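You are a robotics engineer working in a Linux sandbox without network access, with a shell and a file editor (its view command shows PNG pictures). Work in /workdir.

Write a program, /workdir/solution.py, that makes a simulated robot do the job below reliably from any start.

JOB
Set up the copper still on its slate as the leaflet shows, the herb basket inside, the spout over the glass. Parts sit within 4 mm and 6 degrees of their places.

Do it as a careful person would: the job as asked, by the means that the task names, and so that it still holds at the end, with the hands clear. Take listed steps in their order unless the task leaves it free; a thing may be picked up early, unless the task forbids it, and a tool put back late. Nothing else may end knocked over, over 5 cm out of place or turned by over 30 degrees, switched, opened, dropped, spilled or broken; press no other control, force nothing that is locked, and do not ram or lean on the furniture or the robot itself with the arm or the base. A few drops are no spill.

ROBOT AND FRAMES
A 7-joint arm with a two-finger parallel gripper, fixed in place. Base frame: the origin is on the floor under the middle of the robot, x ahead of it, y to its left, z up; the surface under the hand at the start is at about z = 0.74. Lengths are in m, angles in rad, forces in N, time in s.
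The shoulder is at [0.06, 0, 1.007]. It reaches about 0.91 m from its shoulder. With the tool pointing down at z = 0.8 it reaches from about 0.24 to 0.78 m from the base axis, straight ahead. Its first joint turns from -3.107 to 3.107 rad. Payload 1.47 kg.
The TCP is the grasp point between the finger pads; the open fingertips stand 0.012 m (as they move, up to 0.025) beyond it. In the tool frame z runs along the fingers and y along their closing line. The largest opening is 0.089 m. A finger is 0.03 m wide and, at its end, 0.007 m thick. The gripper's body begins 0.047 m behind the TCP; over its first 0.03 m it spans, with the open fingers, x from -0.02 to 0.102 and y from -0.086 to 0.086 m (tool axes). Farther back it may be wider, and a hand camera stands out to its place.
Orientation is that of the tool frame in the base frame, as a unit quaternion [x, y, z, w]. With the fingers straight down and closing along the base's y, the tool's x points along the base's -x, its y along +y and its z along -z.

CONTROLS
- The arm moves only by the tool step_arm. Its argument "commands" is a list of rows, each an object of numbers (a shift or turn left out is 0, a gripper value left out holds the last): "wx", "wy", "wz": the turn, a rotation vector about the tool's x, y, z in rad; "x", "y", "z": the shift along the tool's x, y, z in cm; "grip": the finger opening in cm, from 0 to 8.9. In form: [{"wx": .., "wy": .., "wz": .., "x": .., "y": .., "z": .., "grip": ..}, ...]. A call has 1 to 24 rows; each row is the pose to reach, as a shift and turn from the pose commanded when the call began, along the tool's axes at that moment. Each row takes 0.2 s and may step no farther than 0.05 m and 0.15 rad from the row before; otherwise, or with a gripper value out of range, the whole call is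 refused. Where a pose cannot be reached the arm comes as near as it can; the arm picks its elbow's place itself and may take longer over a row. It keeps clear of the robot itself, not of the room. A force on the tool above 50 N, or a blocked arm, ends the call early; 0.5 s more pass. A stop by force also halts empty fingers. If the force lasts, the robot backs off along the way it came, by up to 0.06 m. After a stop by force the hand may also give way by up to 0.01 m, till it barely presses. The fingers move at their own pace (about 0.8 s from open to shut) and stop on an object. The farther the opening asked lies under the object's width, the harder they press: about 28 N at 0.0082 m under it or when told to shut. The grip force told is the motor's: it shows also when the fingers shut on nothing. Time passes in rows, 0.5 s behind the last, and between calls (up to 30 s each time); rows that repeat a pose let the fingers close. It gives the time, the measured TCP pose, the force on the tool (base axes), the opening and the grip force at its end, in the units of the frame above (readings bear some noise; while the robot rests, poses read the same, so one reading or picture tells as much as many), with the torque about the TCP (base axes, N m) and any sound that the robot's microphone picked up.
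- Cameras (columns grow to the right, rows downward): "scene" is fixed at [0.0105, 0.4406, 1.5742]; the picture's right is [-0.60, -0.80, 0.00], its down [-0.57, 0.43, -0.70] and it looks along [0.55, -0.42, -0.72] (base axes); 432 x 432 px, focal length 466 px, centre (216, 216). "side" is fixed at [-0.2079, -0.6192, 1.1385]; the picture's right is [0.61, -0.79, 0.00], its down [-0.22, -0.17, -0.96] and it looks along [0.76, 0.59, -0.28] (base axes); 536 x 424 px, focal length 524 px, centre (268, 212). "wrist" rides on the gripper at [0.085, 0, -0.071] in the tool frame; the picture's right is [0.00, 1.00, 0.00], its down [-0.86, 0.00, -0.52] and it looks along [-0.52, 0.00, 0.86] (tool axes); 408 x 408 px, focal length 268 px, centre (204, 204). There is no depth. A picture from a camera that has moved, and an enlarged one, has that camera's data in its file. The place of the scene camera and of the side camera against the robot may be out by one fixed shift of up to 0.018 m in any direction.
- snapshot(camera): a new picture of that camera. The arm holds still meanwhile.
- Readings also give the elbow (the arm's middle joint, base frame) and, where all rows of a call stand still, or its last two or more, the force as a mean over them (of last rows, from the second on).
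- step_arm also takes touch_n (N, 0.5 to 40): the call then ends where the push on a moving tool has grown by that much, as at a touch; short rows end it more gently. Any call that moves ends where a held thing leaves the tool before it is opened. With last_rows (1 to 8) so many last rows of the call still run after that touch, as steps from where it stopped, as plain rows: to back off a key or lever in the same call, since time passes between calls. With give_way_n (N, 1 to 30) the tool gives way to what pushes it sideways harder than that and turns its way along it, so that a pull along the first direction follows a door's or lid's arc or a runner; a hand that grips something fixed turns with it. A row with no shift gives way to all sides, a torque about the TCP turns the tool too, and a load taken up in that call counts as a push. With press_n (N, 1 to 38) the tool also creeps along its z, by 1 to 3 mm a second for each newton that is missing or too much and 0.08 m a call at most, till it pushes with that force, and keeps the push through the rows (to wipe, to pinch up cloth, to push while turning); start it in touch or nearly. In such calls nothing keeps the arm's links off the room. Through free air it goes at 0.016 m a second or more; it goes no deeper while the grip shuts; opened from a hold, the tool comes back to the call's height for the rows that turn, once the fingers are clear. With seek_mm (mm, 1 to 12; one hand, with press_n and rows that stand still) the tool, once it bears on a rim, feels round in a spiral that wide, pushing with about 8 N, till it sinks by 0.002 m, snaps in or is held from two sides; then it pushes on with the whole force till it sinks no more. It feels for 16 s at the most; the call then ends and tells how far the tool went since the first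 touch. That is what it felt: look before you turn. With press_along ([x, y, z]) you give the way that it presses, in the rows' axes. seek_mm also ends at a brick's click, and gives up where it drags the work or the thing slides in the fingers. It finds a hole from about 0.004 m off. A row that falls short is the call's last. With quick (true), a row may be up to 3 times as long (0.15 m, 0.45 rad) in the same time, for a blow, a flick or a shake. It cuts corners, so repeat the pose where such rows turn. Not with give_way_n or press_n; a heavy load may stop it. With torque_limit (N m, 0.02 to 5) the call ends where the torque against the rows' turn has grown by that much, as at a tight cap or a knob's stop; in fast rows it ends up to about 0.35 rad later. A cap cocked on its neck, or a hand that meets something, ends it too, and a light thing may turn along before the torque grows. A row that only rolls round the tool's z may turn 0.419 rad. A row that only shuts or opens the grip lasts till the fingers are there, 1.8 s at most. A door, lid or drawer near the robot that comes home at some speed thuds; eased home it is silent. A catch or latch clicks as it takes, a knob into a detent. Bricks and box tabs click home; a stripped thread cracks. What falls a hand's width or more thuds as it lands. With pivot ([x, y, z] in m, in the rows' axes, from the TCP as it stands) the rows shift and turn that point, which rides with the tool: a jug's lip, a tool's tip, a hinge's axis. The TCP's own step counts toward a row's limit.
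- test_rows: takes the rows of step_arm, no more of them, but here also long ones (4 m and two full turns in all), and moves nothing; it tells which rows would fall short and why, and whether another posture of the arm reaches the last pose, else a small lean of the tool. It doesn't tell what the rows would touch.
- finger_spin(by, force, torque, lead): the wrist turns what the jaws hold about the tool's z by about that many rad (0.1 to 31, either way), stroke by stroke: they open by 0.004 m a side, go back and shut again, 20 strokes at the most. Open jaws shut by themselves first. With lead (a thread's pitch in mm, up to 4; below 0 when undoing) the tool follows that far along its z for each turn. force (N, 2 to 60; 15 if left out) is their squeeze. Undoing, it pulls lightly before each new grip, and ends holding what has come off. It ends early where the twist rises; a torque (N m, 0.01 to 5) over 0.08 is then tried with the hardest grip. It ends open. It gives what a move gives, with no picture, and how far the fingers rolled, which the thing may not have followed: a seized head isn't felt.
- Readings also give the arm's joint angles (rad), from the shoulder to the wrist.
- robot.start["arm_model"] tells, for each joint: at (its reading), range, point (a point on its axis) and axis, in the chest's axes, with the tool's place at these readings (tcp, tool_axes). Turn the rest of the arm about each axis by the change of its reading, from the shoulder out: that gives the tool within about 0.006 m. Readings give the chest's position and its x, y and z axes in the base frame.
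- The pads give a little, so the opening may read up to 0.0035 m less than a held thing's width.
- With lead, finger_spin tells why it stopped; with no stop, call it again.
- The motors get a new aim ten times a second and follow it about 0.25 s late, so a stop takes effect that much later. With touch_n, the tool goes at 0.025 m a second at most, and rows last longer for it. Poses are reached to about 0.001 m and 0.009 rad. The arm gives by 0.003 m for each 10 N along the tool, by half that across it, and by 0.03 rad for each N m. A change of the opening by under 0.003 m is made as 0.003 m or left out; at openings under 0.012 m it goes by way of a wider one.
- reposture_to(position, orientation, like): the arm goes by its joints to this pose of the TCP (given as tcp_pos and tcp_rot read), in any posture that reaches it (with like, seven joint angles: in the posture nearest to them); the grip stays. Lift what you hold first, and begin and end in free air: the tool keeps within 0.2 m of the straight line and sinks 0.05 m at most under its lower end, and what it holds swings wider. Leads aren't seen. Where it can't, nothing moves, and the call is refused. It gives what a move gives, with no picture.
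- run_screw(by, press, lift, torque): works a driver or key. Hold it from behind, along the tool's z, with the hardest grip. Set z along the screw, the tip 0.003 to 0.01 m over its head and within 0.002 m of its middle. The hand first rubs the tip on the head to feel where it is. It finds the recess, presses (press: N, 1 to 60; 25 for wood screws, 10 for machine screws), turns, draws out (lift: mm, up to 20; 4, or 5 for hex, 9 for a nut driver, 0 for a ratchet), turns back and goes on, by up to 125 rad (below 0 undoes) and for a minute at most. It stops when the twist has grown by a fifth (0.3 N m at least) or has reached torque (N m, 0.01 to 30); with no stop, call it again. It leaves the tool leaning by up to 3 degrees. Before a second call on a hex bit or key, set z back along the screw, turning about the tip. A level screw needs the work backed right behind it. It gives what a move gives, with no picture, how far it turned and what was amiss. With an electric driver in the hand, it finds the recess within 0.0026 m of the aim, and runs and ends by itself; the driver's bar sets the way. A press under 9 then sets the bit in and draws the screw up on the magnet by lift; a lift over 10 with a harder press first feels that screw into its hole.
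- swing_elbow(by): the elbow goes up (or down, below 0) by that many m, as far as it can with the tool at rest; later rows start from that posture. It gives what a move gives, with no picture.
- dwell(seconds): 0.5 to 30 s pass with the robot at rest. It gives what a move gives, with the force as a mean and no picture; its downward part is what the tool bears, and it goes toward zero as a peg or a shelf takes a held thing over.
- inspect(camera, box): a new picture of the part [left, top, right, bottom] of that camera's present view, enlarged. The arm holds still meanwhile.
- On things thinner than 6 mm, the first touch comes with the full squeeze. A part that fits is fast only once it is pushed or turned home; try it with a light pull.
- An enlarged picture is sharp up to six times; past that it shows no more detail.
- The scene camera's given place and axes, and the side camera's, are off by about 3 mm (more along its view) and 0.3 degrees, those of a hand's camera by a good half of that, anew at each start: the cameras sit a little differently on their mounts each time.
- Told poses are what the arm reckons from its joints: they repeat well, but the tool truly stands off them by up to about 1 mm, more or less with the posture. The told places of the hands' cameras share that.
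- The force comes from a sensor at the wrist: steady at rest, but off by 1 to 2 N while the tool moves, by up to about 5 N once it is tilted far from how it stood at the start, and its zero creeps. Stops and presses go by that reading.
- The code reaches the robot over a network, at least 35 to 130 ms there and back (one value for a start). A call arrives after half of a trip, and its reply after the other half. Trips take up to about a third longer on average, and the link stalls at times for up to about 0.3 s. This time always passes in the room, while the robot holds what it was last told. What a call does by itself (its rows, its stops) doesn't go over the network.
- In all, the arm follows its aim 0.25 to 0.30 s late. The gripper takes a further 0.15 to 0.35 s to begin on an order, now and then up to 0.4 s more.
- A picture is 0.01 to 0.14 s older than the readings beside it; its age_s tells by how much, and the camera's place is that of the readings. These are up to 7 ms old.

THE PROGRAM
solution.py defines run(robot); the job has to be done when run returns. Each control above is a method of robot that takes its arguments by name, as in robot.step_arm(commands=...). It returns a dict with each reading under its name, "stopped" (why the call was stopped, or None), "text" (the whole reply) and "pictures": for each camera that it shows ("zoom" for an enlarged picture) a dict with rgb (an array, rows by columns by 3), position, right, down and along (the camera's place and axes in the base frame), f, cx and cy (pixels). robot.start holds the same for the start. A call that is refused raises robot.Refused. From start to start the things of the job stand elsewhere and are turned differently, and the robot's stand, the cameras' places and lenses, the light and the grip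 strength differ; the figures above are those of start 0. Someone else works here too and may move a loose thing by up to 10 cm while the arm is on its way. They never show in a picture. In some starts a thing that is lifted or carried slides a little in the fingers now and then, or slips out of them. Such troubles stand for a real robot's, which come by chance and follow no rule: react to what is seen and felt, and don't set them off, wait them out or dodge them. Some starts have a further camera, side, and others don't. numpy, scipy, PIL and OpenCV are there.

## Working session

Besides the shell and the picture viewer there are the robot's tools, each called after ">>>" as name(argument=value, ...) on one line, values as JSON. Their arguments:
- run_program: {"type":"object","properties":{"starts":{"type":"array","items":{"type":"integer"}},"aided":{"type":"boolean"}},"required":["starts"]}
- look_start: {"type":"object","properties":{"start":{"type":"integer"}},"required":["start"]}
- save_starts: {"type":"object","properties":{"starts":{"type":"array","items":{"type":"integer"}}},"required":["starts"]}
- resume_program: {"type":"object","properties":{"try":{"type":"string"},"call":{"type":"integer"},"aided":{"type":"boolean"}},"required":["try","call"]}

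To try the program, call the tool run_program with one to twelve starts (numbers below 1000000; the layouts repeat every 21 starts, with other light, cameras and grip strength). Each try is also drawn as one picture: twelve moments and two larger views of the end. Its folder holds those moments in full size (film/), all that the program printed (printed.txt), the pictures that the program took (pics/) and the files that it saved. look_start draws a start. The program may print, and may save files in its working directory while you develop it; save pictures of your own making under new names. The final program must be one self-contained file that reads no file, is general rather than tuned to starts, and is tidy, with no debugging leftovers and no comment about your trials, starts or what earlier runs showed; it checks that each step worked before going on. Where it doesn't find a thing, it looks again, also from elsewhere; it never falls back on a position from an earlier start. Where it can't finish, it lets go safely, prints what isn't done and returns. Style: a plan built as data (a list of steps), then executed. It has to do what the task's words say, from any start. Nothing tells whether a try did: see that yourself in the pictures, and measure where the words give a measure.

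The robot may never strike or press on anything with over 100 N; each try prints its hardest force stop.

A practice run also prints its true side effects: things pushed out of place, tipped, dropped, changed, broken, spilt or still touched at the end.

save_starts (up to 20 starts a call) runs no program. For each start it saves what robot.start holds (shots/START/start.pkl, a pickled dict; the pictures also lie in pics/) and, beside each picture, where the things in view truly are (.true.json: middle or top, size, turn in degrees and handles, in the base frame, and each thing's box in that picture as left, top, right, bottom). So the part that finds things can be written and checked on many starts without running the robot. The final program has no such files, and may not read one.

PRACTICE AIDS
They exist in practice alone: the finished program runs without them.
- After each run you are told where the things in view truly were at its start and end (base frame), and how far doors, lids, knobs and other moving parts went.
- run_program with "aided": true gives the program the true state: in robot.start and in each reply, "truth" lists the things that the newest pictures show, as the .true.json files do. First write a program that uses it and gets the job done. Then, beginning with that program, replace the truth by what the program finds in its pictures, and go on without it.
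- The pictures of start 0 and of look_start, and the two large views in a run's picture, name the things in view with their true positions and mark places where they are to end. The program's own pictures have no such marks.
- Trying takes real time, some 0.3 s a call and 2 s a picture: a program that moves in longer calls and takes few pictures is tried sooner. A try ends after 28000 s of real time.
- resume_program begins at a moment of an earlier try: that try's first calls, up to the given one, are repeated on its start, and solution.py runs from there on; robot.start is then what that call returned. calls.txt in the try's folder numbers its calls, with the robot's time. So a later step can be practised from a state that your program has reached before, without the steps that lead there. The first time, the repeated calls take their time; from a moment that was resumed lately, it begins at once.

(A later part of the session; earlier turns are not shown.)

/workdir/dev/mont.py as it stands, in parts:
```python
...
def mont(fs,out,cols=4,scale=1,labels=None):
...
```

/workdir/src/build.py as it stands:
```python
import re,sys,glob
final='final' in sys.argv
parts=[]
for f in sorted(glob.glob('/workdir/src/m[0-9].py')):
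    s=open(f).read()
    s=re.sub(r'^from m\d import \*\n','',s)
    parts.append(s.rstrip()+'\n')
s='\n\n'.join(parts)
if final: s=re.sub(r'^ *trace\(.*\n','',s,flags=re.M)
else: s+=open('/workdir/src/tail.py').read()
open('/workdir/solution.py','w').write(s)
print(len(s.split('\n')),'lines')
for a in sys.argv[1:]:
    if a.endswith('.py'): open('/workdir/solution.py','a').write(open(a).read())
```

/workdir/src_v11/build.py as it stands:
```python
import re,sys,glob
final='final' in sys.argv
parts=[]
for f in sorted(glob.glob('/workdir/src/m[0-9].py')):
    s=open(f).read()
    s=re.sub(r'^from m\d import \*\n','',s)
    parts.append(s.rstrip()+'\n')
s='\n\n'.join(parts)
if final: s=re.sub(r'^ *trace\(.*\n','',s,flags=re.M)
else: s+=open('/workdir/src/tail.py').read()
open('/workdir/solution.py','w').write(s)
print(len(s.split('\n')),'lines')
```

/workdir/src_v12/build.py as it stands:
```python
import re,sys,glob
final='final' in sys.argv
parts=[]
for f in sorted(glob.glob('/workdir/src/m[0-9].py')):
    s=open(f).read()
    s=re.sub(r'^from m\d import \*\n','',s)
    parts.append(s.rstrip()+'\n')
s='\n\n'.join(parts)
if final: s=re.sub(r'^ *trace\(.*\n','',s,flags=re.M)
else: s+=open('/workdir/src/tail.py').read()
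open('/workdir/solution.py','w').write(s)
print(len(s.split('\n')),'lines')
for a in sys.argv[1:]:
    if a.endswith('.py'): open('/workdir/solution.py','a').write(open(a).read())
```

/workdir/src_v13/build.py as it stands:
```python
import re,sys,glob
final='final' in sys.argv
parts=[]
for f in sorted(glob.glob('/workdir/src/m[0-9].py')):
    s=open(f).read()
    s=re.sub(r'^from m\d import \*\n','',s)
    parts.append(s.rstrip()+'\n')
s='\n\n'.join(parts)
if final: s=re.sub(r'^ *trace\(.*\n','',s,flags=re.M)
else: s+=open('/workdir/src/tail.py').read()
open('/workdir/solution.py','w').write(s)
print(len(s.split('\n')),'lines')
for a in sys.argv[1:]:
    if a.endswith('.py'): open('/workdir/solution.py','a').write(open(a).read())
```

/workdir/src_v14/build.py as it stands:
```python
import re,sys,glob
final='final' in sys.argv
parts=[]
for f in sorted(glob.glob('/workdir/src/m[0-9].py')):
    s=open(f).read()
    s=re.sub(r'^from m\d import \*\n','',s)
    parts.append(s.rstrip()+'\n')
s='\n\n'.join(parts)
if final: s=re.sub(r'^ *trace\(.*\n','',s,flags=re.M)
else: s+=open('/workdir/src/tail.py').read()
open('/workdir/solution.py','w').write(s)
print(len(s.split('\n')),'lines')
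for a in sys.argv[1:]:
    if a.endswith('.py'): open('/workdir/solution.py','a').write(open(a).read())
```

>>> run_program(starts=[54,57,1,5,9,14], aided=true)

```text
start 54: the program ran to its end; ended at 1022 s after 579 calls; force stops 0; side effects: none; picture: runs/023_start54/film.png
truly, at the start (base frame, m): spirit burner middle [0.715, 0.093, 0.759], turned 58.0 degrees; collecting glass middle [0.569, -0.391, 0.762], turned 127.0 degrees; iron trivet middle [0.453, 0.495, 0.768], turned -171.0 degrees; copper boiler middle [0.54, 0.314, 0.779], turned -115.0 degrees; herb basket middle [0.666, 0.305, 0.767], turned 69.0 degrees; onion dome middle [0.698, -0.341, 0.776], turned -90.0 degrees; cooling pot middle [0.552, -0.25, 0.787], turned 96.0 degrees; swan neck pipe middle [0.704, -0.114, 0.803], turned -88.0 degrees; thermometer middle [0.568, -0.136, 0.756], turned -178.0 degrees
truly, at the end (base frame, m): spirit burner middle [0.55, 0.13, 0.777], turned 24.0 degrees; collecting glass middle [0.55, -0.056, 0.78], turned 112.0 degrees; iron trivet middle [0.548, 0.128, 0.786], turned 150.0 degrees; copper boiler middle [0.551, 0.13, 0.841], turned -128.0 degrees; herb basket middle [0.551, 0.131, 0.873], turned 42.0 degrees; onion dome middle [0.551, 0.13, 0.904], turned -3.0 degrees; cooling pot middle [0.549, -0.008, 0.855], turned -91.0 degrees; swan neck pipe middle [0.55, 0.07, 0.936], turned -91.0 degrees; thermometer middle [0.55, 0.13, 0.98], turned -91.0 degrees; slate still base middle [0.55, 0.05, 0.778], turned -90.0 degrees
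Setback with the burner: the burner is not between the fingers.
Setback with the boiler: DROPPED at 75 deg, 1 mm.
Setback with the basket: the basket is not where it was.
Setback with the dome: DROPPED at 62 deg, 1 mm.
Setback with the dome: stopped in row 4: the held thing left the tool.
calls 580 cpu 148 sim 1022

start 57: the program ran to its end; ended at 899 s after 516 calls; force stops 0; side effects: none; picture: runs/023_start57/film.png
truly, at the start (base frame, m): spirit burner middle [0.74, 0.201, 0.759], turned 41.0 degrees; collecting glass middle [0.578, -0.24, 0.762], turned 111.0 degrees; iron trivet middle [0.505, 0.357, 0.768], turned -163.0 degrees; copper boiler middle [0.766, 0.335, 0.779], turned -32.0 degrees; herb basket middle [0.623, 0.42, 0.767], turned 142.0 degrees; onion dome middle [0.538, -0.36, 0.776], turned 25.0 degrees; cooling pot middle [0.732, 0.032, 0.787], turned 172.0 degrees; swan neck pipe middle [0.739, -0.22, 0.803], turned -96.0 degrees; thermometer middle [0.714, -0.093, 0.756], turned 7.0 degrees
truly, at the end (base frame, m): spirit burner middle [0.599, 0.13, 0.777], turned 81.0 degrees; collecting glass middle [0.6, -0.056, 0.78], turned 82.0 degrees; iron trivet middle [0.598, 0.127, 0.786], turned 150.0 degrees; copper boiler middle [0.6, 0.13, 0.841], turned -22.0 degrees; herb basket middle [0.601, 0.13, 0.873], turned 131.0 degrees; onion dome middle [0.601, 0.13, 0.904], turned 158.0 degrees; cooling pot middle [0.6, -0.008, 0.855], turned -91.0 degrees; swan neck pipe middle [0.6, 0.07, 0.936], turned -90.0 degrees; thermometer middle [0.601, 0.131, 0.98], turned -89.0 degrees; slate still base middle [0.6, 0.05, 0.778], turned -90.0 degrees
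Setback with the burner: the burner slipped out.
Setback with the burner: stopped in row 1: the held thing left the tool.
Setback with the boiler: DROPPED at 72 deg, 4 mm.
Setback with the dome: DROPPED at 72 deg, 18 mm.
calls 517 cpu 126 sim 899

start 1: the program ran to its end; ended at 1500 s after 588 calls; force stops 0; side effects: hs head on the floor; picture: runs/023_start1/film.png
truly, at the start (base frame, m): spirit burner middle [0.385, -0.156, 0.759], turned 162.0 degrees; collecting glass middle [0.831, -0.298, 0.762], turned -94.0 degrees; iron trivet middle [0.514, 0.179, 0.768], turned -115.0 degrees; copper boiler middle [0.676, 0.166, 0.779], turned -100.0 degrees; herb basket middle [0.663, 0.391, 0.767], turned 77.0 degrees; onion dome middle [0.699, -0.54, 0.776], turned -146.0 degrees; cooling pot middle [0.692, -0.111, 0.787], turned -110.0 degrees; swan neck pipe middle [0.644, -0.307, 0.803], turned -97.0 degrees; thermometer middle [0.48, -0.408, 0.756], turned 75.0 degrees; slate still base middle [0.55, -0.05, 0.778], turned -90.0 degrees
truly, at the end (base frame, m): spirit burner middle [0.55, 0.03, 0.777], turned -168.0 degrees; collecting glass middle [0.55, -0.157, 0.78], turned -63.0 degrees; iron trivet middle [0.553, 0.03, 0.786], turned -90.0 degrees; copper boiler middle [0.55, 0.03, 0.841], turned -112.0 degrees; herb basket middle [0.55, 0.031, 0.873], turned 47.0 degrees; onion dome middle [0.591, -0.033, 0.028], turned 105.0 degrees; cooling pot middle [0.692, -0.111, 0.787], turned -110.0 degrees; swan neck pipe middle [0.644, -0.307, 0.803], turned -97.0 degrees; thermometer middle [0.48, -0.408, 0.756], turned 75.0 degrees; slate still base middle [0.55, -0.05, 0.778], turned -90.0 degrees
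Setback with the boiler: DROPPED at 64 deg, 0 mm.
Setback with the dome: DROPPED at 68 deg, 1 mm.
Setback with the dome: the dome is nowhere to be seen.
Setback with the dome: the dome is nowhere to be seen.
Setback with the dome: the dome is nowhere to be seen.
Stopped: the dome is nowhere to be seen.
Not done: dome on the boiler.
Not done: cooling pot in its stand, spout over the glass.
Not done: pipe in dome and pot.
Not done: thermometer in the pipe.
calls 589 cpu 470 sim 1500

start 5: the program ran to its end; ended at 803 s after 473 calls; force stops 0; side effects: none; picture: runs/023_start5/film.png
truly, at the start (base frame, m): spirit burner middle [0.446, 0.296, 0.759], turned 65.0 degrees; collecting glass middle [0.763, -0.208, 0.762], turned -150.0 degrees; iron trivet middle [0.437, 0.449, 0.768], turned 79.0 degrees; copper boiler middle [0.682, 0.301, 0.779], turned 98.0 degrees; herb basket middle [0.653, 0.455, 0.767], turned 110.0 degrees; onion dome middle [0.567, -0.389, 0.776], turned 54.0 degrees; cooling pot middle [0.415, -0.127, 0.787], turned -162.0 degrees; swan neck pipe middle [0.669, -0.11, 0.803], turned -89.0 degrees; thermometer middle [0.539, -0.297, 0.756], turned 179.0 degrees; slate still base middle [0.55, 0.1, 0.778], turned -90.0 degrees; pipe holder middle [0.67, -0.135, 0.774], turned -89.0 degrees
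truly, at the end (base frame, m): spirit burner middle [0.55, 0.18, 0.777], turned 48.0 degrees; collecting glass middle [0.55, -0.007, 0.78], turned 165.0 degrees; iron trivet middle [0.548, 0.183, 0.786], turned 30.0 degrees; copper boiler middle [0.55, 0.181, 0.841], turned 75.0 degrees; herb basket middle [0.55, 0.181, 0.873], turned 94.0 degrees; onion dome middle [0.55, 0.181, 0.904], turned 117.0 degrees; cooling pot middle [0.551, 0.042, 0.855], turned -89.0 degrees; swan neck pipe middle [0.55, 0.121, 0.936], turned -90.0 degrees; thermometer middle [0.55, 0.181, 0.98], turned -91.0 degrees; slate still base middle [0.55, 0.1, 0.778], turned -90.0 degrees
Setback with the burner: stopped in row 6: the held thing left the tool.
Setback with the boiler: DROPPED at 62 deg, 2 mm.
Setback with the dome: DROPPED at 65 deg, 9 mm.
calls 474 cpu 139 sim 803

start 9: the program ran to its end; ended at 574 s after 249 calls; force stops 0; side effects: none; picture: runs/023_start9/film.png
truly, at the start (base frame, m): spirit burner middle [0.36, 0.359, 0.759], turned -156.0 degrees; collecting glass middle [0.672, -0.042, 0.762], turned -107.0 degrees; iron trivet middle [0.533, 0.345, 0.768], turned 176.0 degrees; copper boiler middle [0.684, 0.399, 0.779], turned -29.0 degrees; herb basket middle [0.328, 0.195, 0.767], turned -144.0 degrees; onion dome middle [0.502, -0.408, 0.776], turned -71.0 degrees; cooling pot middle [0.427, -0.29, 0.787], turned -69.0 degrees; swan neck pipe middle [0.674, -0.191, 0.803], turned -96.0 degrees; thermometer middle [0.583, -0.349, 0.756], turned 21.0 degrees; pipe holder middle [0.671, -0.215, 0.774], turned -96.0 degrees; slate still base middle [0.55, 0.0, 0.778], turned -90.0 degrees
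truly, at the end (base frame, m): spirit burner middle [0.55, 0.081, 0.777], turned 175.0 degrees; collecting glass middle [0.55, -0.105, 0.78], turned -152.0 degrees; iron trivet middle [0.549, 0.077, 0.786], turned 150.0 degrees; copper boiler middle [0.886, 0.278, 0.781], turned -175.0 degrees; herb basket middle [0.328, 0.195, 0.767], turned -144.0 degrees; onion dome middle [0.502, -0.408, 0.776], turned -71.0 degrees; cooling pot middle [0.427, -0.29, 0.787], turned -69.0 degrees; swan neck pipe middle [0.674, -0.191, 0.803], turned -96.0 degrees; thermometer middle [0.583, -0.349, 0.756], turned 21.0 degrees; slate still base middle [0.55, 0.0, 0.778], turned -90.0 degrees
Setback with the boiler: DROPPED at 63 deg, 20 mm.
Setback with the boiler: there is no way to take the boiler.
Setback with the boiler: there is no way to take the boiler.
Setback with the boiler: there is no way to take the boiler.
Stopped: there is no way to take the boiler.
Not done: boiler on the trivet.
Not done: herb basket in the boiler.
Not done: dome on the boiler.
Not done: cooling pot in its stand, spout over the glass.
Not done: pipe in dome and pot.
Not done: thermometer in the pipe.
calls 250 cpu 520 sim 574

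start 14: the program ran to its end; ended at 876 s after 502 calls; force stops 0; side effects: none; picture: runs/023_start14/film.png
truly, at the start (base frame, m): spirit burner middle [0.466, 0.25, 0.759], turned 39.0 degrees; collecting glass middle [0.778, -0.464, 0.762], turned 6.0 degrees; iron trivet middle [0.58, 0.347, 0.768], turned -95.0 degrees; copper boiler middle [0.612, 0.185, 0.779], turned -87.0 degrees; herb basket middle [0.781, 0.228, 0.767], turned -44.0 degrees; onion dome middle [0.462, -0.437, 0.776], turned -168.0 degrees; cooling pot middle [0.4, -0.24, 0.787], turned -61.0 degrees; swan neck pipe middle [0.657, -0.345, 0.803], turned -89.0 degrees; thermometer middle [0.583, -0.473, 0.756], turned 15.0 degrees; slate still base middle [0.55, -0.05, 0.778], turned -90.0 degrees
truly, at the end (base frame, m): spirit burner middle [0.55, 0.03, 0.777], turned 24.0 degrees; collecting glass middle [0.551, -0.156, 0.78], turned -54.0 degrees; iron trivet middle [0.553, 0.03, 0.786], turned -90.0 degrees; copper boiler middle [0.55, 0.03, 0.841], turned 128.0 degrees; herb basket middle [0.55, 0.031, 0.873], turned -59.0 degrees; onion dome middle [0.55, 0.031, 0.904], turned 142.0 degrees; cooling pot middle [0.55, -0.108, 0.855], turned -90.0 degrees; swan neck pipe middle [0.55, -0.029, 0.936], turned -90.0 degrees; thermometer middle [0.551, 0.032, 0.98], turned -90.0 degrees; slate still base middle [0.55, -0.05, 0.778], turned -90.0 degrees
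Setback with the trivet: stopped in row 12: the force on the tool changed by as much as was asked.
Setback with the boiler: DROPPED at 67 deg, 16 mm.
Setback with the dome: DROPPED at 55 deg, 1 mm.
calls 503 cpu 135 sim 876
```

```bash
cd /workdir/src; python brief.py 23 | grep -v -E "^[0-9]+ (measure|load)" | cut -c1-150
```

```text
== 023_start1
88 gripped glass 41.30 station [-21.98 0.81 0.78 46.95 40.13 -37.42]
157 MISHAP boiler 0.00 DROPPED at 64 deg, 0 mm tcp [675.7 166.6 895.3] w 0.0 true [0.677, 0.223, 0.779] 0
181 find boiler 0.41 err [-0.39 0.33 -0.35] yaw -0.0 tilt 0/0
196 gripped boiler 50.20 station [19.89 0.66 0.83 -5.3 -0.36 -0.04]
260 gripped dome 18.80 station [-40.11 0.83 0.83 -5.08 -4.21 -44.85]
SOUND 264 thud
266 MISHAP dome 0.00 DROPPED at 68 deg, 1 mm tcp [ 695.9 -536.3 890.6] w 0.0 true [0.626, -0.066, 0.028] 123
289 find dome 0.03 err [-29.04 62.98 859.26] yaw -0.0 tilt 34/123
289 find dome 0.03 err [-29.04 62.98 859.26] yaw -0.0 tilt 34/123
300 find dome 0.00 err [ 113.08 -548.3 740.33] yaw -0.0 tilt 86/123
300 find dome 0.00 err [ 113.21 -543.04 739.59] yaw -0.0 tilt 85/123
349 MISHAP dome 0.00 the dome is nowhere to be seen tcp [ 744.4 -185.5 914.7] w 88.8 true [0.591, -0.033, 0.028] 123
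425 MISHAP dome 0.00 the dome is nowhere to be seen tcp [455. 664.8 870.8] w 88.8 true [0.591, -0.033, 0.028] 123
501 MISHAP dome 0.00 the dome is nowhere to be seen tcp [ 745.4 -189.2 914.2] w 88.8 true [0.591, -0.033, 0.028] 123
586 MISHAP dome 0.00 the dome is nowhere to be seen tcp [ 744.7 -188.8 915. ] w 88.8 true [0.591, -0.033, 0.028] 123
== 023_start14
87 gripped glass 39.60 station [-32.85 0.85 0.8 2.91 2.28 -44.58]
116 MISHAP trivet 0.00 stopped in row 12: the force on the tool changed by as much as was asked tcp [576.7 346.9 864.3] w 88.4 true [0.57, 0.423, 0.76
139 find trivet 0.47 err [-5.2 1.98 -0.11] yaw 0.3 tilt 0/0
151 gripped trivet 84.70 station [ 39.79 0.66 0.8 -31.64 0.08 -0.48]
189 MISHAP boiler 0.00 DROPPED at 67 deg, 16 mm tcp [611.6 184.6 911.5] w 0.0 true [0.553, 0.353, 0.779] 0
212 find boiler 0.42 err [ 0.49 0.11 -0.76] yaw -0.0 tilt 0/0
227 gripped boiler 49.50 station [35.6 0.61 0.83 -4.5 -0.26 -0.39]
296 MISHAP dome 0.00 DROPPED at 55 deg, 1 mm tcp [ 461.2 -437.4 887.9] w 0.0 true [0.562, -0.303, 0.768] 123
320 find dome 0.39 err [ 0.37 -0.01 -0.55] yaw 0.0 tilt 123/123
332 gripped dome 69.50 station [-31.27 0.58 0.79 79.94 -45.72 -6.52]
368 find dome 0.49 err [-0.08 0.06 -0.11] yaw 0.0 tilt 0/0
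380 gripped dome 19.10 station [-54.48 0.51 0.82 -7.37 0.2 -0.16]
== 023_start5
STOP 61 step_arm stopped in row 6: the held thing left the tool
61 MISHAP burner 0.00 stopped in row 6: the held thing left the tool tcp [492.5 252.3 840.1] w 28.1 true [0.453, 0.296, 0.759] 0
91 find burner 0.34 err [-0.1 -1.27 -0.22] yaw -0.0 tilt 0/0
103 gripped burner 39.10 station [36.78 0.49 0.78 -6.51 0.06 -0.15]
202 MISHAP boiler 0.00 DROPPED at 62 deg, 2 mm tcp [682.1 298.8 897.7] w 0.0 true [0.725, 0.255, 0.779] 0
226 find boiler 0.40 err [ 0.21 -1.19 -0.44] yaw 0.0 tilt 0/0
238 gripped boiler 49.70 station [ 20.86 0.72 0.83 -5.66 -1.49 -15.36]
304 MISHAP dome 0.00 DROPPED at 65 deg, 9 mm tcp [ 565.7 -389.9 896.2] w 0.0 true [0.62, -0.422, 0.776] 0
327 find dome 0.19 err [-10.38 6.9 -15.8 ] yaw 0.0 tilt 106/0
327 find dome 0.19 err [ -0.35 -7.68 -23.25] yaw 0.0 tilt 141/0
337 find dome 0.43 err [-0.48 -0.03 -0.01] yaw 0.0 tilt 0/0
349 gripped dome 18.70 station [-37.08 0.7 0.82 -6.09 0.19 0.17]
== 023_start54
58 MISHAP burner 0.00 the burner is not between the fingers tcp [715.5 92.9 846. ] w 51.8 true [0.71, 0.154, 0.759] 0
198 MISHAP boiler 0.00 DROPPED at 75 deg, 1 mm tcp [539.9 314.3 896.5] w 0.0 true [0.646, 0.304, 0.779] 0
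222 find boiler 0.46 err [ 0.88 -0.07 -0.58] yaw -0.0 tilt 0/0
234 gripped boiler 49.70 station [27.44 0.66 0.83 -1.78 -0.42 -0.25]
257 MISHAP basket 0.00 the basket is not where it was tcp [667.4 303.4 875.6] w 24.1 true [0.717, 0.333, 0.767] 0
281 find basket 0.35 err [0.49 0.35 0.4 ] yaw 0.0 tilt 0/0
296 gripped basket 11.90 station [ 26.91 0.74 0.81 3.15 0.75 -15.43]
334 MISHAP dome 0.00 DROPPED at 62 deg, 1 mm tcp [ 702. -344.8 891.3] w 0.0 true [0.698, -0.511, 0.768] 123
358 find dome 0.40 err [ 0.4 -0.54 -0.48] yaw 0.0 tilt 123/123
371 gripped dome 69.80 station [-38.34 0.81 0.79 -79.48 32.31 -28.8 ]
407 find dome 0.51 err [-0.57 -0.52 -0.7 ] yaw -0.0 tilt 0/0
419 gripped dome 18.70 station [-52.23 0.49 0.82 -5.93 0.05 -0.11]
STOP 420 step_arm stopped in row 4: the held thing left the tool
420 MISHAP dome 0.00 stopped in row 4: the held thing left the tool tcp [ 357.5 -384. 846.2] w 6.8 true [0.357, -0.383, 0.776] 0
444 find dome 0.52 err [-0.04 -0.23 -0.65] yaw 0.0 tilt 0/0
456 gripped dome 18.70 station [-52.16 0.49 0.82 -2.87 0.1 0.05]
== 023_start57
65 MISHAP burner 0.00 the burner slipped out tcp [599.7 129.9 825.7] w 28.1 true [0.6, 0.131, 0.777] 0
STOP 67 step_arm stopped in row 1: the held thing left the tool
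67 MISHAP burner 0.00 stopped in row 1: the held thing left the tool tcp [600.1 130. 836.6] w 28.1 true [0.6, 0.131, 0.777] 0
90 find burner 0.31 err [ 0.26 -0.44 -0.56] yaw -0.0 tilt 0/0
105 gripped burner 40.00 station [ 13.59 0.56 0.79 -28.88 0.11 -0.04]
197 gripped boiler 49.60 station [ 25.3 0.78 0.84 4.58 2.2 -29.87]
203 MISHAP boiler 0.00 DROPPED at 72 deg, 4 mm tcp [768.5 334.8 904. ] w 0.0 true [0.776, 0.413, 0.779] 0
227 find boiler 0.45 err [ 0.94 -0.33 -0.33] yaw -0.0 tilt 0/0
239 gripped boiler 49.60 station [ 29.93 0.83 0.83 5.51 3.26 -29.88]
312 MISHAP dome 0.00 DROPPED at 72 deg, 18 mm tcp [ 539.3 -360.1 905.5] w 0.0 true [0.663, -0.444, 0.768] 123
336 find dome 0.43 err [-0.09 -0.45 -0.44] yaw 0.0 tilt 123/123
349 gripped dome 70.30 station [ -36.3 0.75 0.78 -104.62 39.68 -24.65]
385 find dome 0.50 err [ 0.14 -0.83 -0.52] yaw 0.0 tilt 0/0
397 gripped dome 19.20 station [-33.97 0.49 0.82 2.28 -0.25 0.04]
== 023_start9
155 MISHAP boiler 0.00 DROPPED at 63 deg, 20 mm tcp [687.2 402.2 919.3] w 0.0 true [0.886, 0.278, 0.781] 110
173 find boiler 0.39 err [ 2.13 -0.36 -1.75] yaw 0.0 tilt 111/110
173 MISHAP boiler 0.00 there is no way to take the boiler tcp [749.8 307.1 912.2] w 88.8 true [0.886, 0.278, 0.781] 110
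197 find boiler 0.35 err [ 0.58 0.16 -0.64] yaw -0.0 tilt 111/110
197 MISHAP boiler 0.00 there is no way to take the boiler tcp [792.5 282.1 886.9] w 88.8 true [0.886, 0.278, 0.781] 110
221 find boiler 0.34 err [ 0.39 0.18 -0.15] yaw 0.0 tilt 111/110
221 MISHAP boiler 0.00 there is no way to take the boiler tcp [790.3 282.7 888.6] w 88.8 true [0.886, 0.278, 0.781] 110
247 find boiler 0.33 err [ 0.03 0.41 -0.16] yaw 0.0 tilt 111/110
247 MISHAP boiler 0.00 there is no way to take the boiler tcp [790.5 282.2 888.9] w 88.8 true [0.886, 0.278, 0.781] 110
```

```bash
cd /workdir/src; python build.py final; cd ..; cp solution.py final_v15.py; rm -rf src_v15; cp -r src src_v15; awk 'length>120' solution.py | wc -l; grep -n -i -E "trace|truth|debug|open\(|pickle" solution.py; python -m pyflakes solution.py 2>&1 | head; python - <<'E'
import re,ast
s=open('/workdir/solution.py').read(); t=ast.parse(s)
names=set()
for n in ast.walk(t):
    if isinstance(n,(ast.FunctionDef,ast.ClassDef)): names.add(n.name)
    if isinstance(n,ast.Name) and isinstance(n.ctx,ast.Store): names.add(n.id)
print([n for n in names if len(re.findall(r'\b'+n+r'\b',s))<2])
E
```

```text
1774 lines
0
python3.13: No module named pyflakes
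['run']
```

>>> run_program(starts=[41,59,60,61,62,63,64,65,66,67])

```text
start 41: the program ran to its end; ended at 549 s after 345 calls; force stops 0; side effects: none; picture: runs/024_start41/film.png
truly, at the start (base frame, m): spirit burner middle [0.681, 0.262, 0.759], turned -71.0 degrees; collecting glass middle [0.382, 0.172, 0.762], turned -72.0 degrees; iron trivet middle [0.422, 0.491, 0.768], turned 155.0 degrees; copper boiler middle [0.645, 0.471, 0.779], turned -94.0 degrees; herb basket middle [0.549, 0.507, 0.767], turned 165.0 degrees; onion dome middle [0.481, -0.097, 0.776], turned 110.0 degrees; cooling pot middle [0.466, 0.012, 0.787], turned 175.0 degrees; swan neck pipe middle [0.65, -0.003, 0.803], turned -90.0 degrees; thermometer middle [0.758, 0.006, 0.756], turned 76.0 degrees; pipe holder middle [0.649, -0.028, 0.774], turned -90.0 degrees; slate still base middle [0.55, 0.25, 0.778], turned -90.0 degrees
truly, at the end (base frame, m): spirit burner middle [0.549, 0.33, 0.777], turned -70.0 degrees; collecting glass middle [0.55, 0.144, 0.78], turned -43.0 degrees; iron trivet middle [0.549, 0.328, 0.786], turned 150.0 degrees; copper boiler middle [0.549, 0.33, 0.841], turned -109.0 degrees; herb basket middle [0.549, 0.33, 0.873], turned 150.0 degrees; onion dome middle [0.55, 0.331, 0.904], turned 155.0 degrees; cooling pot middle [0.55, 0.192, 0.855], turned -90.0 degrees; swan neck pipe middle [0.55, 0.27, 0.936], turned -90.0 degrees; thermometer middle [0.55, 0.331, 0.98], turned -90.0 degrees

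start 59: the program ran to its end; ended at 602 s after 375 calls; force stops 0; side effects: none; picture: runs/024_start59/film.png
truly, at the start (base frame, m): spirit burner middle [0.68, 0.096, 0.759], turned 37.0 degrees; collecting glass middle [0.743, -0.184, 0.762], turned 85.0 degrees; iron trivet middle [0.363, 0.296, 0.768], turned -113.0 degrees; copper boiler middle [0.708, 0.469, 0.779], turned -180.0 degrees; herb basket middle [0.673, 0.192, 0.767], turned 173.0 degrees; onion dome middle [0.334, 0.032, 0.776], turned -171.0 degrees; cooling pot middle [0.847, -0.182, 0.787], turned 8.0 degrees; swan neck pipe middle [0.657, -0.2, 0.803], turned -108.0 degrees; thermometer middle [0.603, -0.376, 0.756], turned -161.0 degrees; pipe holder middle [0.649, -0.224, 0.774], turned -108.0 degrees; slate still base middle [0.55, 0.05, 0.778], turned -90.0 degrees
truly, at the end (base frame, m): spirit burner middle [0.55, 0.131, 0.777], turned 37.0 degrees; collecting glass middle [0.55, -0.056, 0.78], turned 40.0 degrees; iron trivet middle [0.553, 0.13, 0.786], turned -90.0 degrees; copper boiler middle [0.55, 0.13, 0.841], turned 165.0 degrees; herb basket middle [0.55, 0.129, 0.873], turned 173.0 degrees; onion dome middle [0.549, 0.13, 0.904], turned -161.0 degrees; cooling pot middle [0.55, -0.008, 0.855], turned -90.0 degrees; swan neck pipe middle [0.55, 0.07, 0.936], turned -90.0 degrees; thermometer middle [0.55, 0.13, 0.98], turned -91.0 degrees; slate still base middle [0.55, 0.05, 0.778], turned -90.0 degrees
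Setback with the dome: stopped in row 5: the held thing left the tool.

start 60: the program ran to its end; ended at 711 s after 429 calls; force stops 0; side effects: none; picture: runs/024_start60/film.png
truly, at the start (base frame, m): spirit burner middle [0.526, 0.069, 0.759], turned 154.0 degrees; collecting glass middle [0.447, -0.009, 0.762], turned 49.0 degrees; iron trivet middle [0.578, 0.435, 0.768], turned 35.0 degrees; copper boiler middle [0.618, 0.299, 0.779], turned -74.0 degrees; herb basket middle [0.798, 0.344, 0.767], turned 120.0 degrees; onion dome middle [0.52, -0.311, 0.776], turned -88.0 degrees; cooling pot middle [0.608, -0.212, 0.787], turned 100.0 degrees; swan neck pipe middle [0.771, -0.174, 0.803], turned -95.0 degrees; thermometer middle [0.536, -0.161, 0.756], turned -88.0 degrees; slate still base middle [0.65, 0.05, 0.778], turned -90.0 degrees
truly, at the end (base frame, m): spirit burner middle [0.65, 0.13, 0.777], turned 155.0 degrees; collecting glass middle [0.65, -0.056, 0.78], turned -11.0 degrees; iron trivet middle [0.648, 0.133, 0.786], turned 30.0 degrees; copper boiler middle [0.65, 0.13, 0.841], turned -88.0 degrees; herb basket middle [0.65, 0.131, 0.873], turned 105.0 degrees; onion dome middle [0.65, 0.131, 0.904], turned -43.0 degrees; cooling pot middle [0.651, -0.008, 0.855], turned -90.0 degrees; swan neck pipe middle [0.651, 0.071, 0.936], turned -89.0 degrees; thermometer middle [0.65, 0.13, 0.98], turned -90.0 degrees
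Setback with the trivet: the trivet is not between the fingers.
Setback with the thermometer: the thermometer is not on its seat.

start 61: the program ran to its end; ended at 561 s after 370 calls; force stops 0; side effects: none; picture: runs/024_start61/film.png
truly, at the start (base frame, m): spirit burner middle [0.672, 0.011, 0.759], turned -134.0 degrees; collecting glass middle [0.468, -0.365, 0.762], turned 40.0 degrees; iron trivet middle [0.389, 0.184, 0.768], turned -63.0 degrees; copper boiler middle [0.654, 0.198, 0.779], turned 20.0 degrees; herb basket middle [0.374, 0.041, 0.767], turned 53.0 degrees; onion dome middle [0.565, -0.276, 0.776], turned 38.0 degrees; cooling pot middle [0.373, -0.064, 0.787], turned -179.0 degrees; swan neck pipe middle [0.683, -0.306, 0.803], turned -96.0 degrees; thermometer middle [0.657, -0.163, 0.756], turned -156.0 degrees; slate still base middle [0.55, -0.05, 0.778], turned -90.0 degrees; pipe holder middle [0.681, -0.331, 0.774], turned -96.0 degrees
truly, at the end (base frame, m): spirit burner middle [0.55, 0.03, 0.777], turned -118.0 degrees; collecting glass middle [0.55, -0.155, 0.78], turned 34.0 degrees; iron trivet middle [0.553, 0.031, 0.786], turned -90.0 degrees; copper boiler middle [0.55, 0.03, 0.841], turned 5.0 degrees; herb basket middle [0.551, 0.031, 0.873], turned 53.0 degrees; onion dome middle [0.55, 0.03, 0.904], turned 68.0 degrees; cooling pot middle [0.55, -0.108, 0.855], turned -90.0 degrees; swan neck pipe middle [0.55, -0.03, 0.936], turned -90.0 degrees; thermometer middle [0.549, 0.031, 0.98], turned -91.0 degrees; slate still base middle [0.55, -0.05, 0.778], turned -90.0 degrees
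Setback with the glass: the glass is not between the fingers.

start 62: the program ran to its end; ended at 863 s after 496 calls; force stops 0; side effects: none; picture: runs/024_start62/film.png
truly, at the start (base frame, m): spirit burner middle [0.681, 0.262, 0.759], turned -71.0 degrees; collecting glass middle [0.382, 0.172, 0.762], turned -72.0 degrees; iron trivet middle [0.422, 0.491, 0.768], turned 155.0 degrees; copper boiler middle [0.645, 0.471, 0.779], turned -94.0 degrees; herb basket middle [0.549, 0.507, 0.767], turned 165.0 degrees; onion dome middle [0.481, -0.097, 0.776], turned 110.0 degrees; cooling pot middle [0.466, 0.012, 0.787], turned 175.0 degrees; swan neck pipe middle [0.65, -0.003, 0.803], turned -90.0 degrees; thermometer middle [0.758, 0.006, 0.756], turned 76.0 degrees; slate still base middle [0.55, 0.25, 0.778], turned -90.0 degrees
truly, at the end (base frame, m): spirit burner middle [0.549, 0.33, 0.777], turned -86.0 degrees; collecting glass middle [0.551, 0.145, 0.78], turned -42.0 degrees; iron trivet middle [0.549, 0.328, 0.786], turned 150.0 degrees; copper boiler middle [0.551, 0.331, 0.841], turned -111.0 degrees; herb basket middle [0.551, 0.33, 0.873], turned 150.0 degrees; onion dome middle [0.55, 0.331, 0.904], turned 156.0 degrees; cooling pot middle [0.55, 0.192, 0.855], turned -90.0 degrees; swan neck pipe middle [0.55, 0.271, 0.936], turned -90.0 degrees; thermometer middle [0.55, 0.33, 0.98], turned -90.0 degrees
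Setback with the burner: stopped in row 5: the held thing left the tool.
Setback with the burner: stopped in row 4: the held thing left the tool.
Setback with the boiler: stopped in row 4: the held thing left the tool.
Setback with the boiler: stopped in row 4: the held thing left the tool.

start 63: the program ran to its end; ended at 709 s after 424 calls; force stops 0; side effects: none; picture: runs/024_start63/film.png
truly, at the start (base frame, m): spirit burner middle [0.679, -0.042, 0.759], turned 141.0 degrees; collecting glass middle [0.654, 0.031, 0.762], turned 6.0 degrees; iron trivet middle [0.549, 0.267, 0.768], turned -89.0 degrees; copper boiler middle [0.712, 0.326, 0.779], turned 48.0 degrees; herb basket middle [0.687, 0.181, 0.767], turned 105.0 degrees; onion dome middle [0.459, -0.399, 0.776], turned -54.0 degrees; cooling pot middle [0.357, 0.009, 0.787], turned 173.0 degrees; swan neck pipe middle [0.716, -0.199, 0.803], turned -87.0 degrees; thermometer middle [0.598, -0.389, 0.756], turned 26.0 degrees; slate still base middle [0.55, 0.0, 0.778], turned -90.0 degrees
truly, at the end (base frame, m): spirit burner middle [0.55, 0.079, 0.777], turned 171.0 degrees; collecting glass middle [0.55, -0.106, 0.78], turned -54.0 degrees; iron trivet middle [0.554, 0.08, 0.786], turned -90.0 degrees; copper boiler middle [0.55, 0.081, 0.841], turned 27.0 degrees; herb basket middle [0.55, 0.081, 0.873], turned 105.0 degrees; onion dome middle [0.55, 0.08, 0.904], turned 3.0 degrees; cooling pot middle [0.55, -0.058, 0.855], turned -89.0 degrees; swan neck pipe middle [0.55, 0.02, 0.936], turned -90.0 degrees; thermometer middle [0.55, 0.08, 0.98], turned -90.0 degrees; slate still base middle [0.55, 0.0, 0.778], turned -90.0 degrees
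Setback with the trivet: stopped in row 4: the held thing left the tool.
Setback with the pot: stopped in row 4: the held thing left the tool.

start 64: the program ran to its end; ended at 847 s after 448 calls; force stops 0; side effects: none; picture: runs/024_start64/film.png
truly, at the start (base frame, m): spirit burner middle [0.385, -0.156, 0.759], turned 162.0 degrees; collecting glass middle [0.831, -0.297, 0.762], turned -93.0 degrees; iron trivet middle [0.514, 0.179, 0.768], turned -115.0 degrees; copper boiler middle [0.676, 0.167, 0.779], turned -100.0 degrees; herb basket middle [0.663, 0.391, 0.767], turned 77.0 degrees; onion dome middle [0.699, -0.54, 0.776], turned -146.0 degrees; cooling pot middle [0.692, -0.111, 0.787], turned -110.0 degrees; swan neck pipe middle [0.645, -0.307, 0.803], turned -97.0 degrees; thermometer middle [0.48, -0.408, 0.756], turned 75.0 degrees; slate still base middle [0.55, -0.05, 0.778], turned -90.0 degrees; pipe holder middle [0.641, -0.331, 0.774], turned -97.0 degrees
truly, at the end (base frame, m): spirit burner middle [0.55, 0.03, 0.777], turned -167.0 degrees; collecting glass middle [0.55, -0.156, 0.78], turned -63.0 degrees; iron trivet middle [0.554, 0.031, 0.786], turned -90.0 degrees; copper boiler middle [0.55, 0.03, 0.841], turned -115.0 degrees; herb basket middle [0.549, 0.03, 0.873], turned 48.0 degrees; onion dome middle [0.55, 0.03, 0.904], turned -101.0 degrees; cooling pot middle [0.55, -0.107, 0.855], turned -89.0 degrees; swan neck pipe middle [0.55, -0.029, 0.936], turned -89.0 degrees; thermometer middle [0.55, 0.031, 0.98], turned -92.0 degrees; slate still base middle [0.55, -0.05, 0.778], turned -90.0 degrees
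Setback with the pot: stopped in row 6: the held thing left the tool.
Setback with the pot: stopped in row 23: the held thing left the tool.

start 65: the program ran to its end; ended at 766 s after 450 calls; force stops 0; side effects: none; picture: runs/024_start65/film.png
truly, at the start (base frame, m): spirit burner middle [0.404, 0.17, 0.759], turned -25.0 degrees; collecting glass middle [0.677, 0.245, 0.762], turned 145.0 degrees; iron trivet middle [0.481, 0.544, 0.768], turned 100.0 degrees; copper boiler middle [0.638, 0.388, 0.779], turned -90.0 degrees; herb basket middle [0.381, 0.42, 0.767], turned -37.0 degrees; onion dome middle [0.308, 0.068, 0.776], turned 75.0 degrees; cooling pot middle [0.572, -0.098, 0.787], turned -169.0 degrees; swan neck pipe middle [0.665, -0.126, 0.803], turned -89.0 degrees; thermometer middle [0.704, -0.154, 0.756], turned 179.0 degrees; slate still base middle [0.55, 0.15, 0.778], turned -90.0 degrees; copper still leaflet middle [0.839, 0.214, 0.873], turned -95.0 degrees
truly, at the end (base frame, m): spirit burner middle [0.549, 0.23, 0.777], turned -25.0 degrees; collecting glass middle [0.549, 0.044, 0.78], turned -166.0 degrees; iron trivet middle [0.548, 0.233, 0.786], turned 30.0 degrees; copper boiler middle [0.549, 0.23, 0.841], turned -93.0 degrees; herb basket middle [0.55, 0.23, 0.873], turned -66.0 degrees; onion dome middle [0.55, 0.229, 0.904], turned 68.0 degrees; cooling pot middle [0.551, 0.092, 0.855], turned -89.0 degrees; swan neck pipe middle [0.55, 0.17, 0.936], turned -90.0 degrees; thermometer middle [0.55, 0.23, 0.98], turned -90.0 degrees; slate still base middle [0.55, 0.15, 0.778], turned -90.0 degrees
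Setback with the boiler: stopped in row 4: the held thing left the tool.
Setback with the dome: the dome is not between the fingers.
Setback with the dome: stopped in row 4: the held thing left the tool.

start 66: the program ran to its end; ended at 600 s after 362 calls; force stops 0; side effects: none; picture: runs/024_start66/film.png
truly, at the start (base frame, m): spirit burner middle [0.696, 0.203, 0.759], turned 155.0 degrees; collecting glass middle [0.566, -0.296, 0.762], turned 84.0 degrees; iron trivet middle [0.429, 0.422, 0.768], turned -102.0 degrees; copper boiler middle [0.721, 0.479, 0.779], turned -116.0 degrees; herb basket middle [0.617, 0.34, 0.767], turned -151.0 degrees; onion dome middle [0.49, -0.188, 0.776], turned 178.0 degrees; cooling pot middle [0.35, 0.012, 0.787], turned -79.0 degrees; swan neck pipe middle [0.67, -0.052, 0.803], turned -95.0 degrees; thermometer middle [0.586, -0.094, 0.756], turned -91.0 degrees; slate still base middle [0.55, 0.1, 0.778], turned -90.0 degrees; pipe holder middle [0.668, -0.077, 0.774], turned -95.0 degrees
truly, at the end (base frame, m): spirit burner middle [0.549, 0.18, 0.777], turned 140.0 degrees; collecting glass middle [0.55, -0.006, 0.78], turned 54.0 degrees; iron trivet middle [0.553, 0.18, 0.786], turned -90.0 degrees; copper boiler middle [0.55, 0.18, 0.841], turned -131.0 degrees; herb basket middle [0.55, 0.18, 0.873], turned -167.0 degrees; onion dome middle [0.55, 0.18, 0.904], turned -137.0 degrees; cooling pot middle [0.55, 0.042, 0.855], turned -90.0 degrees; swan neck pipe middle [0.55, 0.12, 0.936], turned -90.0 degrees; thermometer middle [0.55, 0.18, 0.98], turned -92.0 degrees; slate still base middle [0.55, 0.1, 0.778], turned -90.0 degrees
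Setback with the trivet: the trivet is not where it was.

start 67: the program ran to its end; ended at 696 s after 417 calls; force stops 0; side effects: none; picture: runs/024_start67/film.png
truly, at the start (base frame, m): spirit burner middle [0.356, 0.285, 0.759], turned 171.0 degrees; collecting glass middle [0.788, -0.237, 0.762], turned -168.0 degrees; iron trivet middle [0.523, 0.488, 0.768], turned 90.0 degrees; copper boiler middle [0.654, 0.337, 0.779], turned -65.0 degrees; herb basket middle [0.443, 0.28, 0.767], turned -29.0 degrees; onion dome middle [0.473, -0.205, 0.776], turned 135.0 degrees; cooling pot middle [0.348, 0.112, 0.787], turned -171.0 degrees; swan neck pipe middle [0.575, -0.195, 0.803], turned -83.0 degrees; thermometer middle [0.583, -0.377, 0.756], turned 120.0 degrees; slate still base middle [0.55, 0.05, 0.778], turned -90.0 degrees; pipe holder middle [0.578, -0.22, 0.774], turned -83.0 degrees
truly, at the end (base frame, m): spirit burner middle [0.549, 0.13, 0.777], turned 139.0 degrees; collecting glass middle [0.55, -0.055, 0.78], turned 148.0 degrees; iron trivet middle [0.548, 0.133, 0.786], turned 30.0 degrees; copper boiler middle [0.55, 0.13, 0.841], turned -80.0 degrees; herb basket middle [0.551, 0.131, 0.873], turned -112.0 degrees; onion dome middle [0.551, 0.131, 0.904], turned 180.0 degrees; cooling pot middle [0.55, -0.008, 0.855], turned -91.0 degrees; swan neck pipe middle [0.551, 0.07, 0.936], turned -90.0 degrees; thermometer middle [0.551, 0.13, 0.98], turned -92.0 degrees; slate still base middle [0.55, 0.05, 0.778], turned -90.0 degrees
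Setback with the basket: stopped in row 11: the held thing left the tool.
Setback with the pot: the pot is not between the fingers.
```

View /workdir/runs/024_start60/film.png

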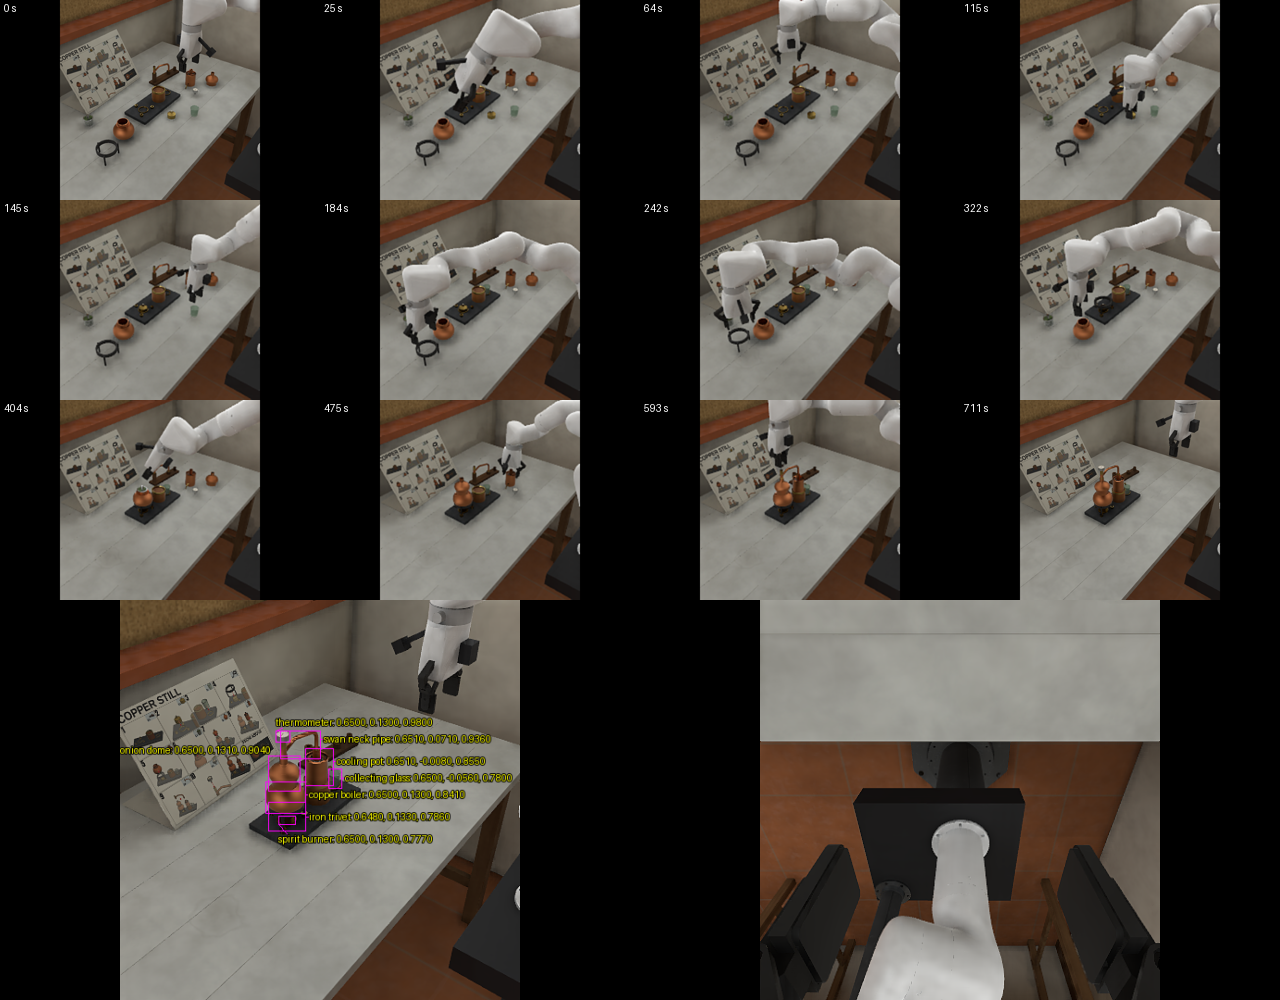

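```bash
cd /workdir/runs/024_start60; ls; ls pics | tail -32 | grep png | tr '\n' ' '; tail -100 calls.txt | cut -c1-130 | grep -v dwell | head -80
```

```text
calls.txt
film
film.png
pics
printed.txt
solution.py
402_zoom.png 411_zoom.png 416_wrist.png 419_wrist.png 422_wrist.png 426_wrist.png 429_zoom.png 432_zoom.png 435_zoom.png 440_zoom.png 447_zoom.png 451_zoom.png 454_zoom.png 456_zoom.png 459_zoom.png 468_zoom.png 330 545.9 s step_arm
331 546.7 s step_arm
332 547.5 s step_arm
333 552.3 s step_arm
334 553.5 s step_arm
335 555.8 s step_arm
337 556.9 s inspect
338 562.3 s step_arm
339 563.6 s step_arm
341 564.8 s inspect
342 567.0 s step_arm
344 568.2 s inspect
345 569.4 s step_arm
346 572.4 s step_arm
347 573.4 s step_arm
348 574.1 s step_arm
349 575.0 s step_arm
351 576.1 s inspect
352 577.8 s step_arm
353 579.2 s step_arm
355 580.4 s inspect
356 586.6 s step_arm
357 587.8 s step_arm
359 589.0 s inspect
361 591.5 s inspect
362 593.3 s step_arm
364 594.5 s inspect
365 596.1 s step_arm
366 596.9 s step_arm
367 597.7 s step_arm
368 603.1 s step_arm
369 604.2 s step_arm
370 605.4 s step_arm
371 607.4 s step_arm
373 608.6 s inspect
375 612.4 s step_arm
376 614.0 s step_arm
378 615.1 s snapshot
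379 617.5 s step_arm
381 618.7 s snapshot
382 622.1 s step_arm
384 623.3 s snapshot
385 626.5 s step_arm
387 627.7 s snapshot
388 636.1 s step_arm
390 637.3 s inspect
391 642.3 s step_arm
393 643.5 s inspect
394 648.6 s step_arm
396 649.7 s inspect
397 668.3 s step_arm
398 670.5 s step_arm
400 671.6 s inspect
401 672.9 s step_arm
402 675.9 s step_arm
403 676.7 s step_arm
404 677.6 s step_arm
405 678.4 s step_arm
407 679.6 s inspect
408 681.1 s step_arm
409 682.5 s step_arm
411 683.7 s inspect
412 686.0 s step_arm
414 687.1 s inspect
416 689.5 s inspect
417 691.3 s step_arm
419 692.5 s inspect
420 694.0 s step_arm
421 694.8 s step_arm
422 695.6 s step_arm
423 701.4 s step_arm
424 702.6 s step_arm
425 704.6 s step_arm
427 705.9 s inspect
428 709.6 s step_arm
429 711.0 s step_arm
```

```bash
cd /workdir/runs/024_start60/pics; python - <<'E'
import glob,sys,cv2
sys.path.insert(0,'/workdir/dev'); from mont import mont
fs=sorted(glob.glob('*_zoom.png'))[-16:]
mont([cv2.resize(cv2.imread(f)[...,::-1],(380,380)) for f in fs],'/workdir/pics/m.png',4,1,fs)
E
```

```text
(no output)
```

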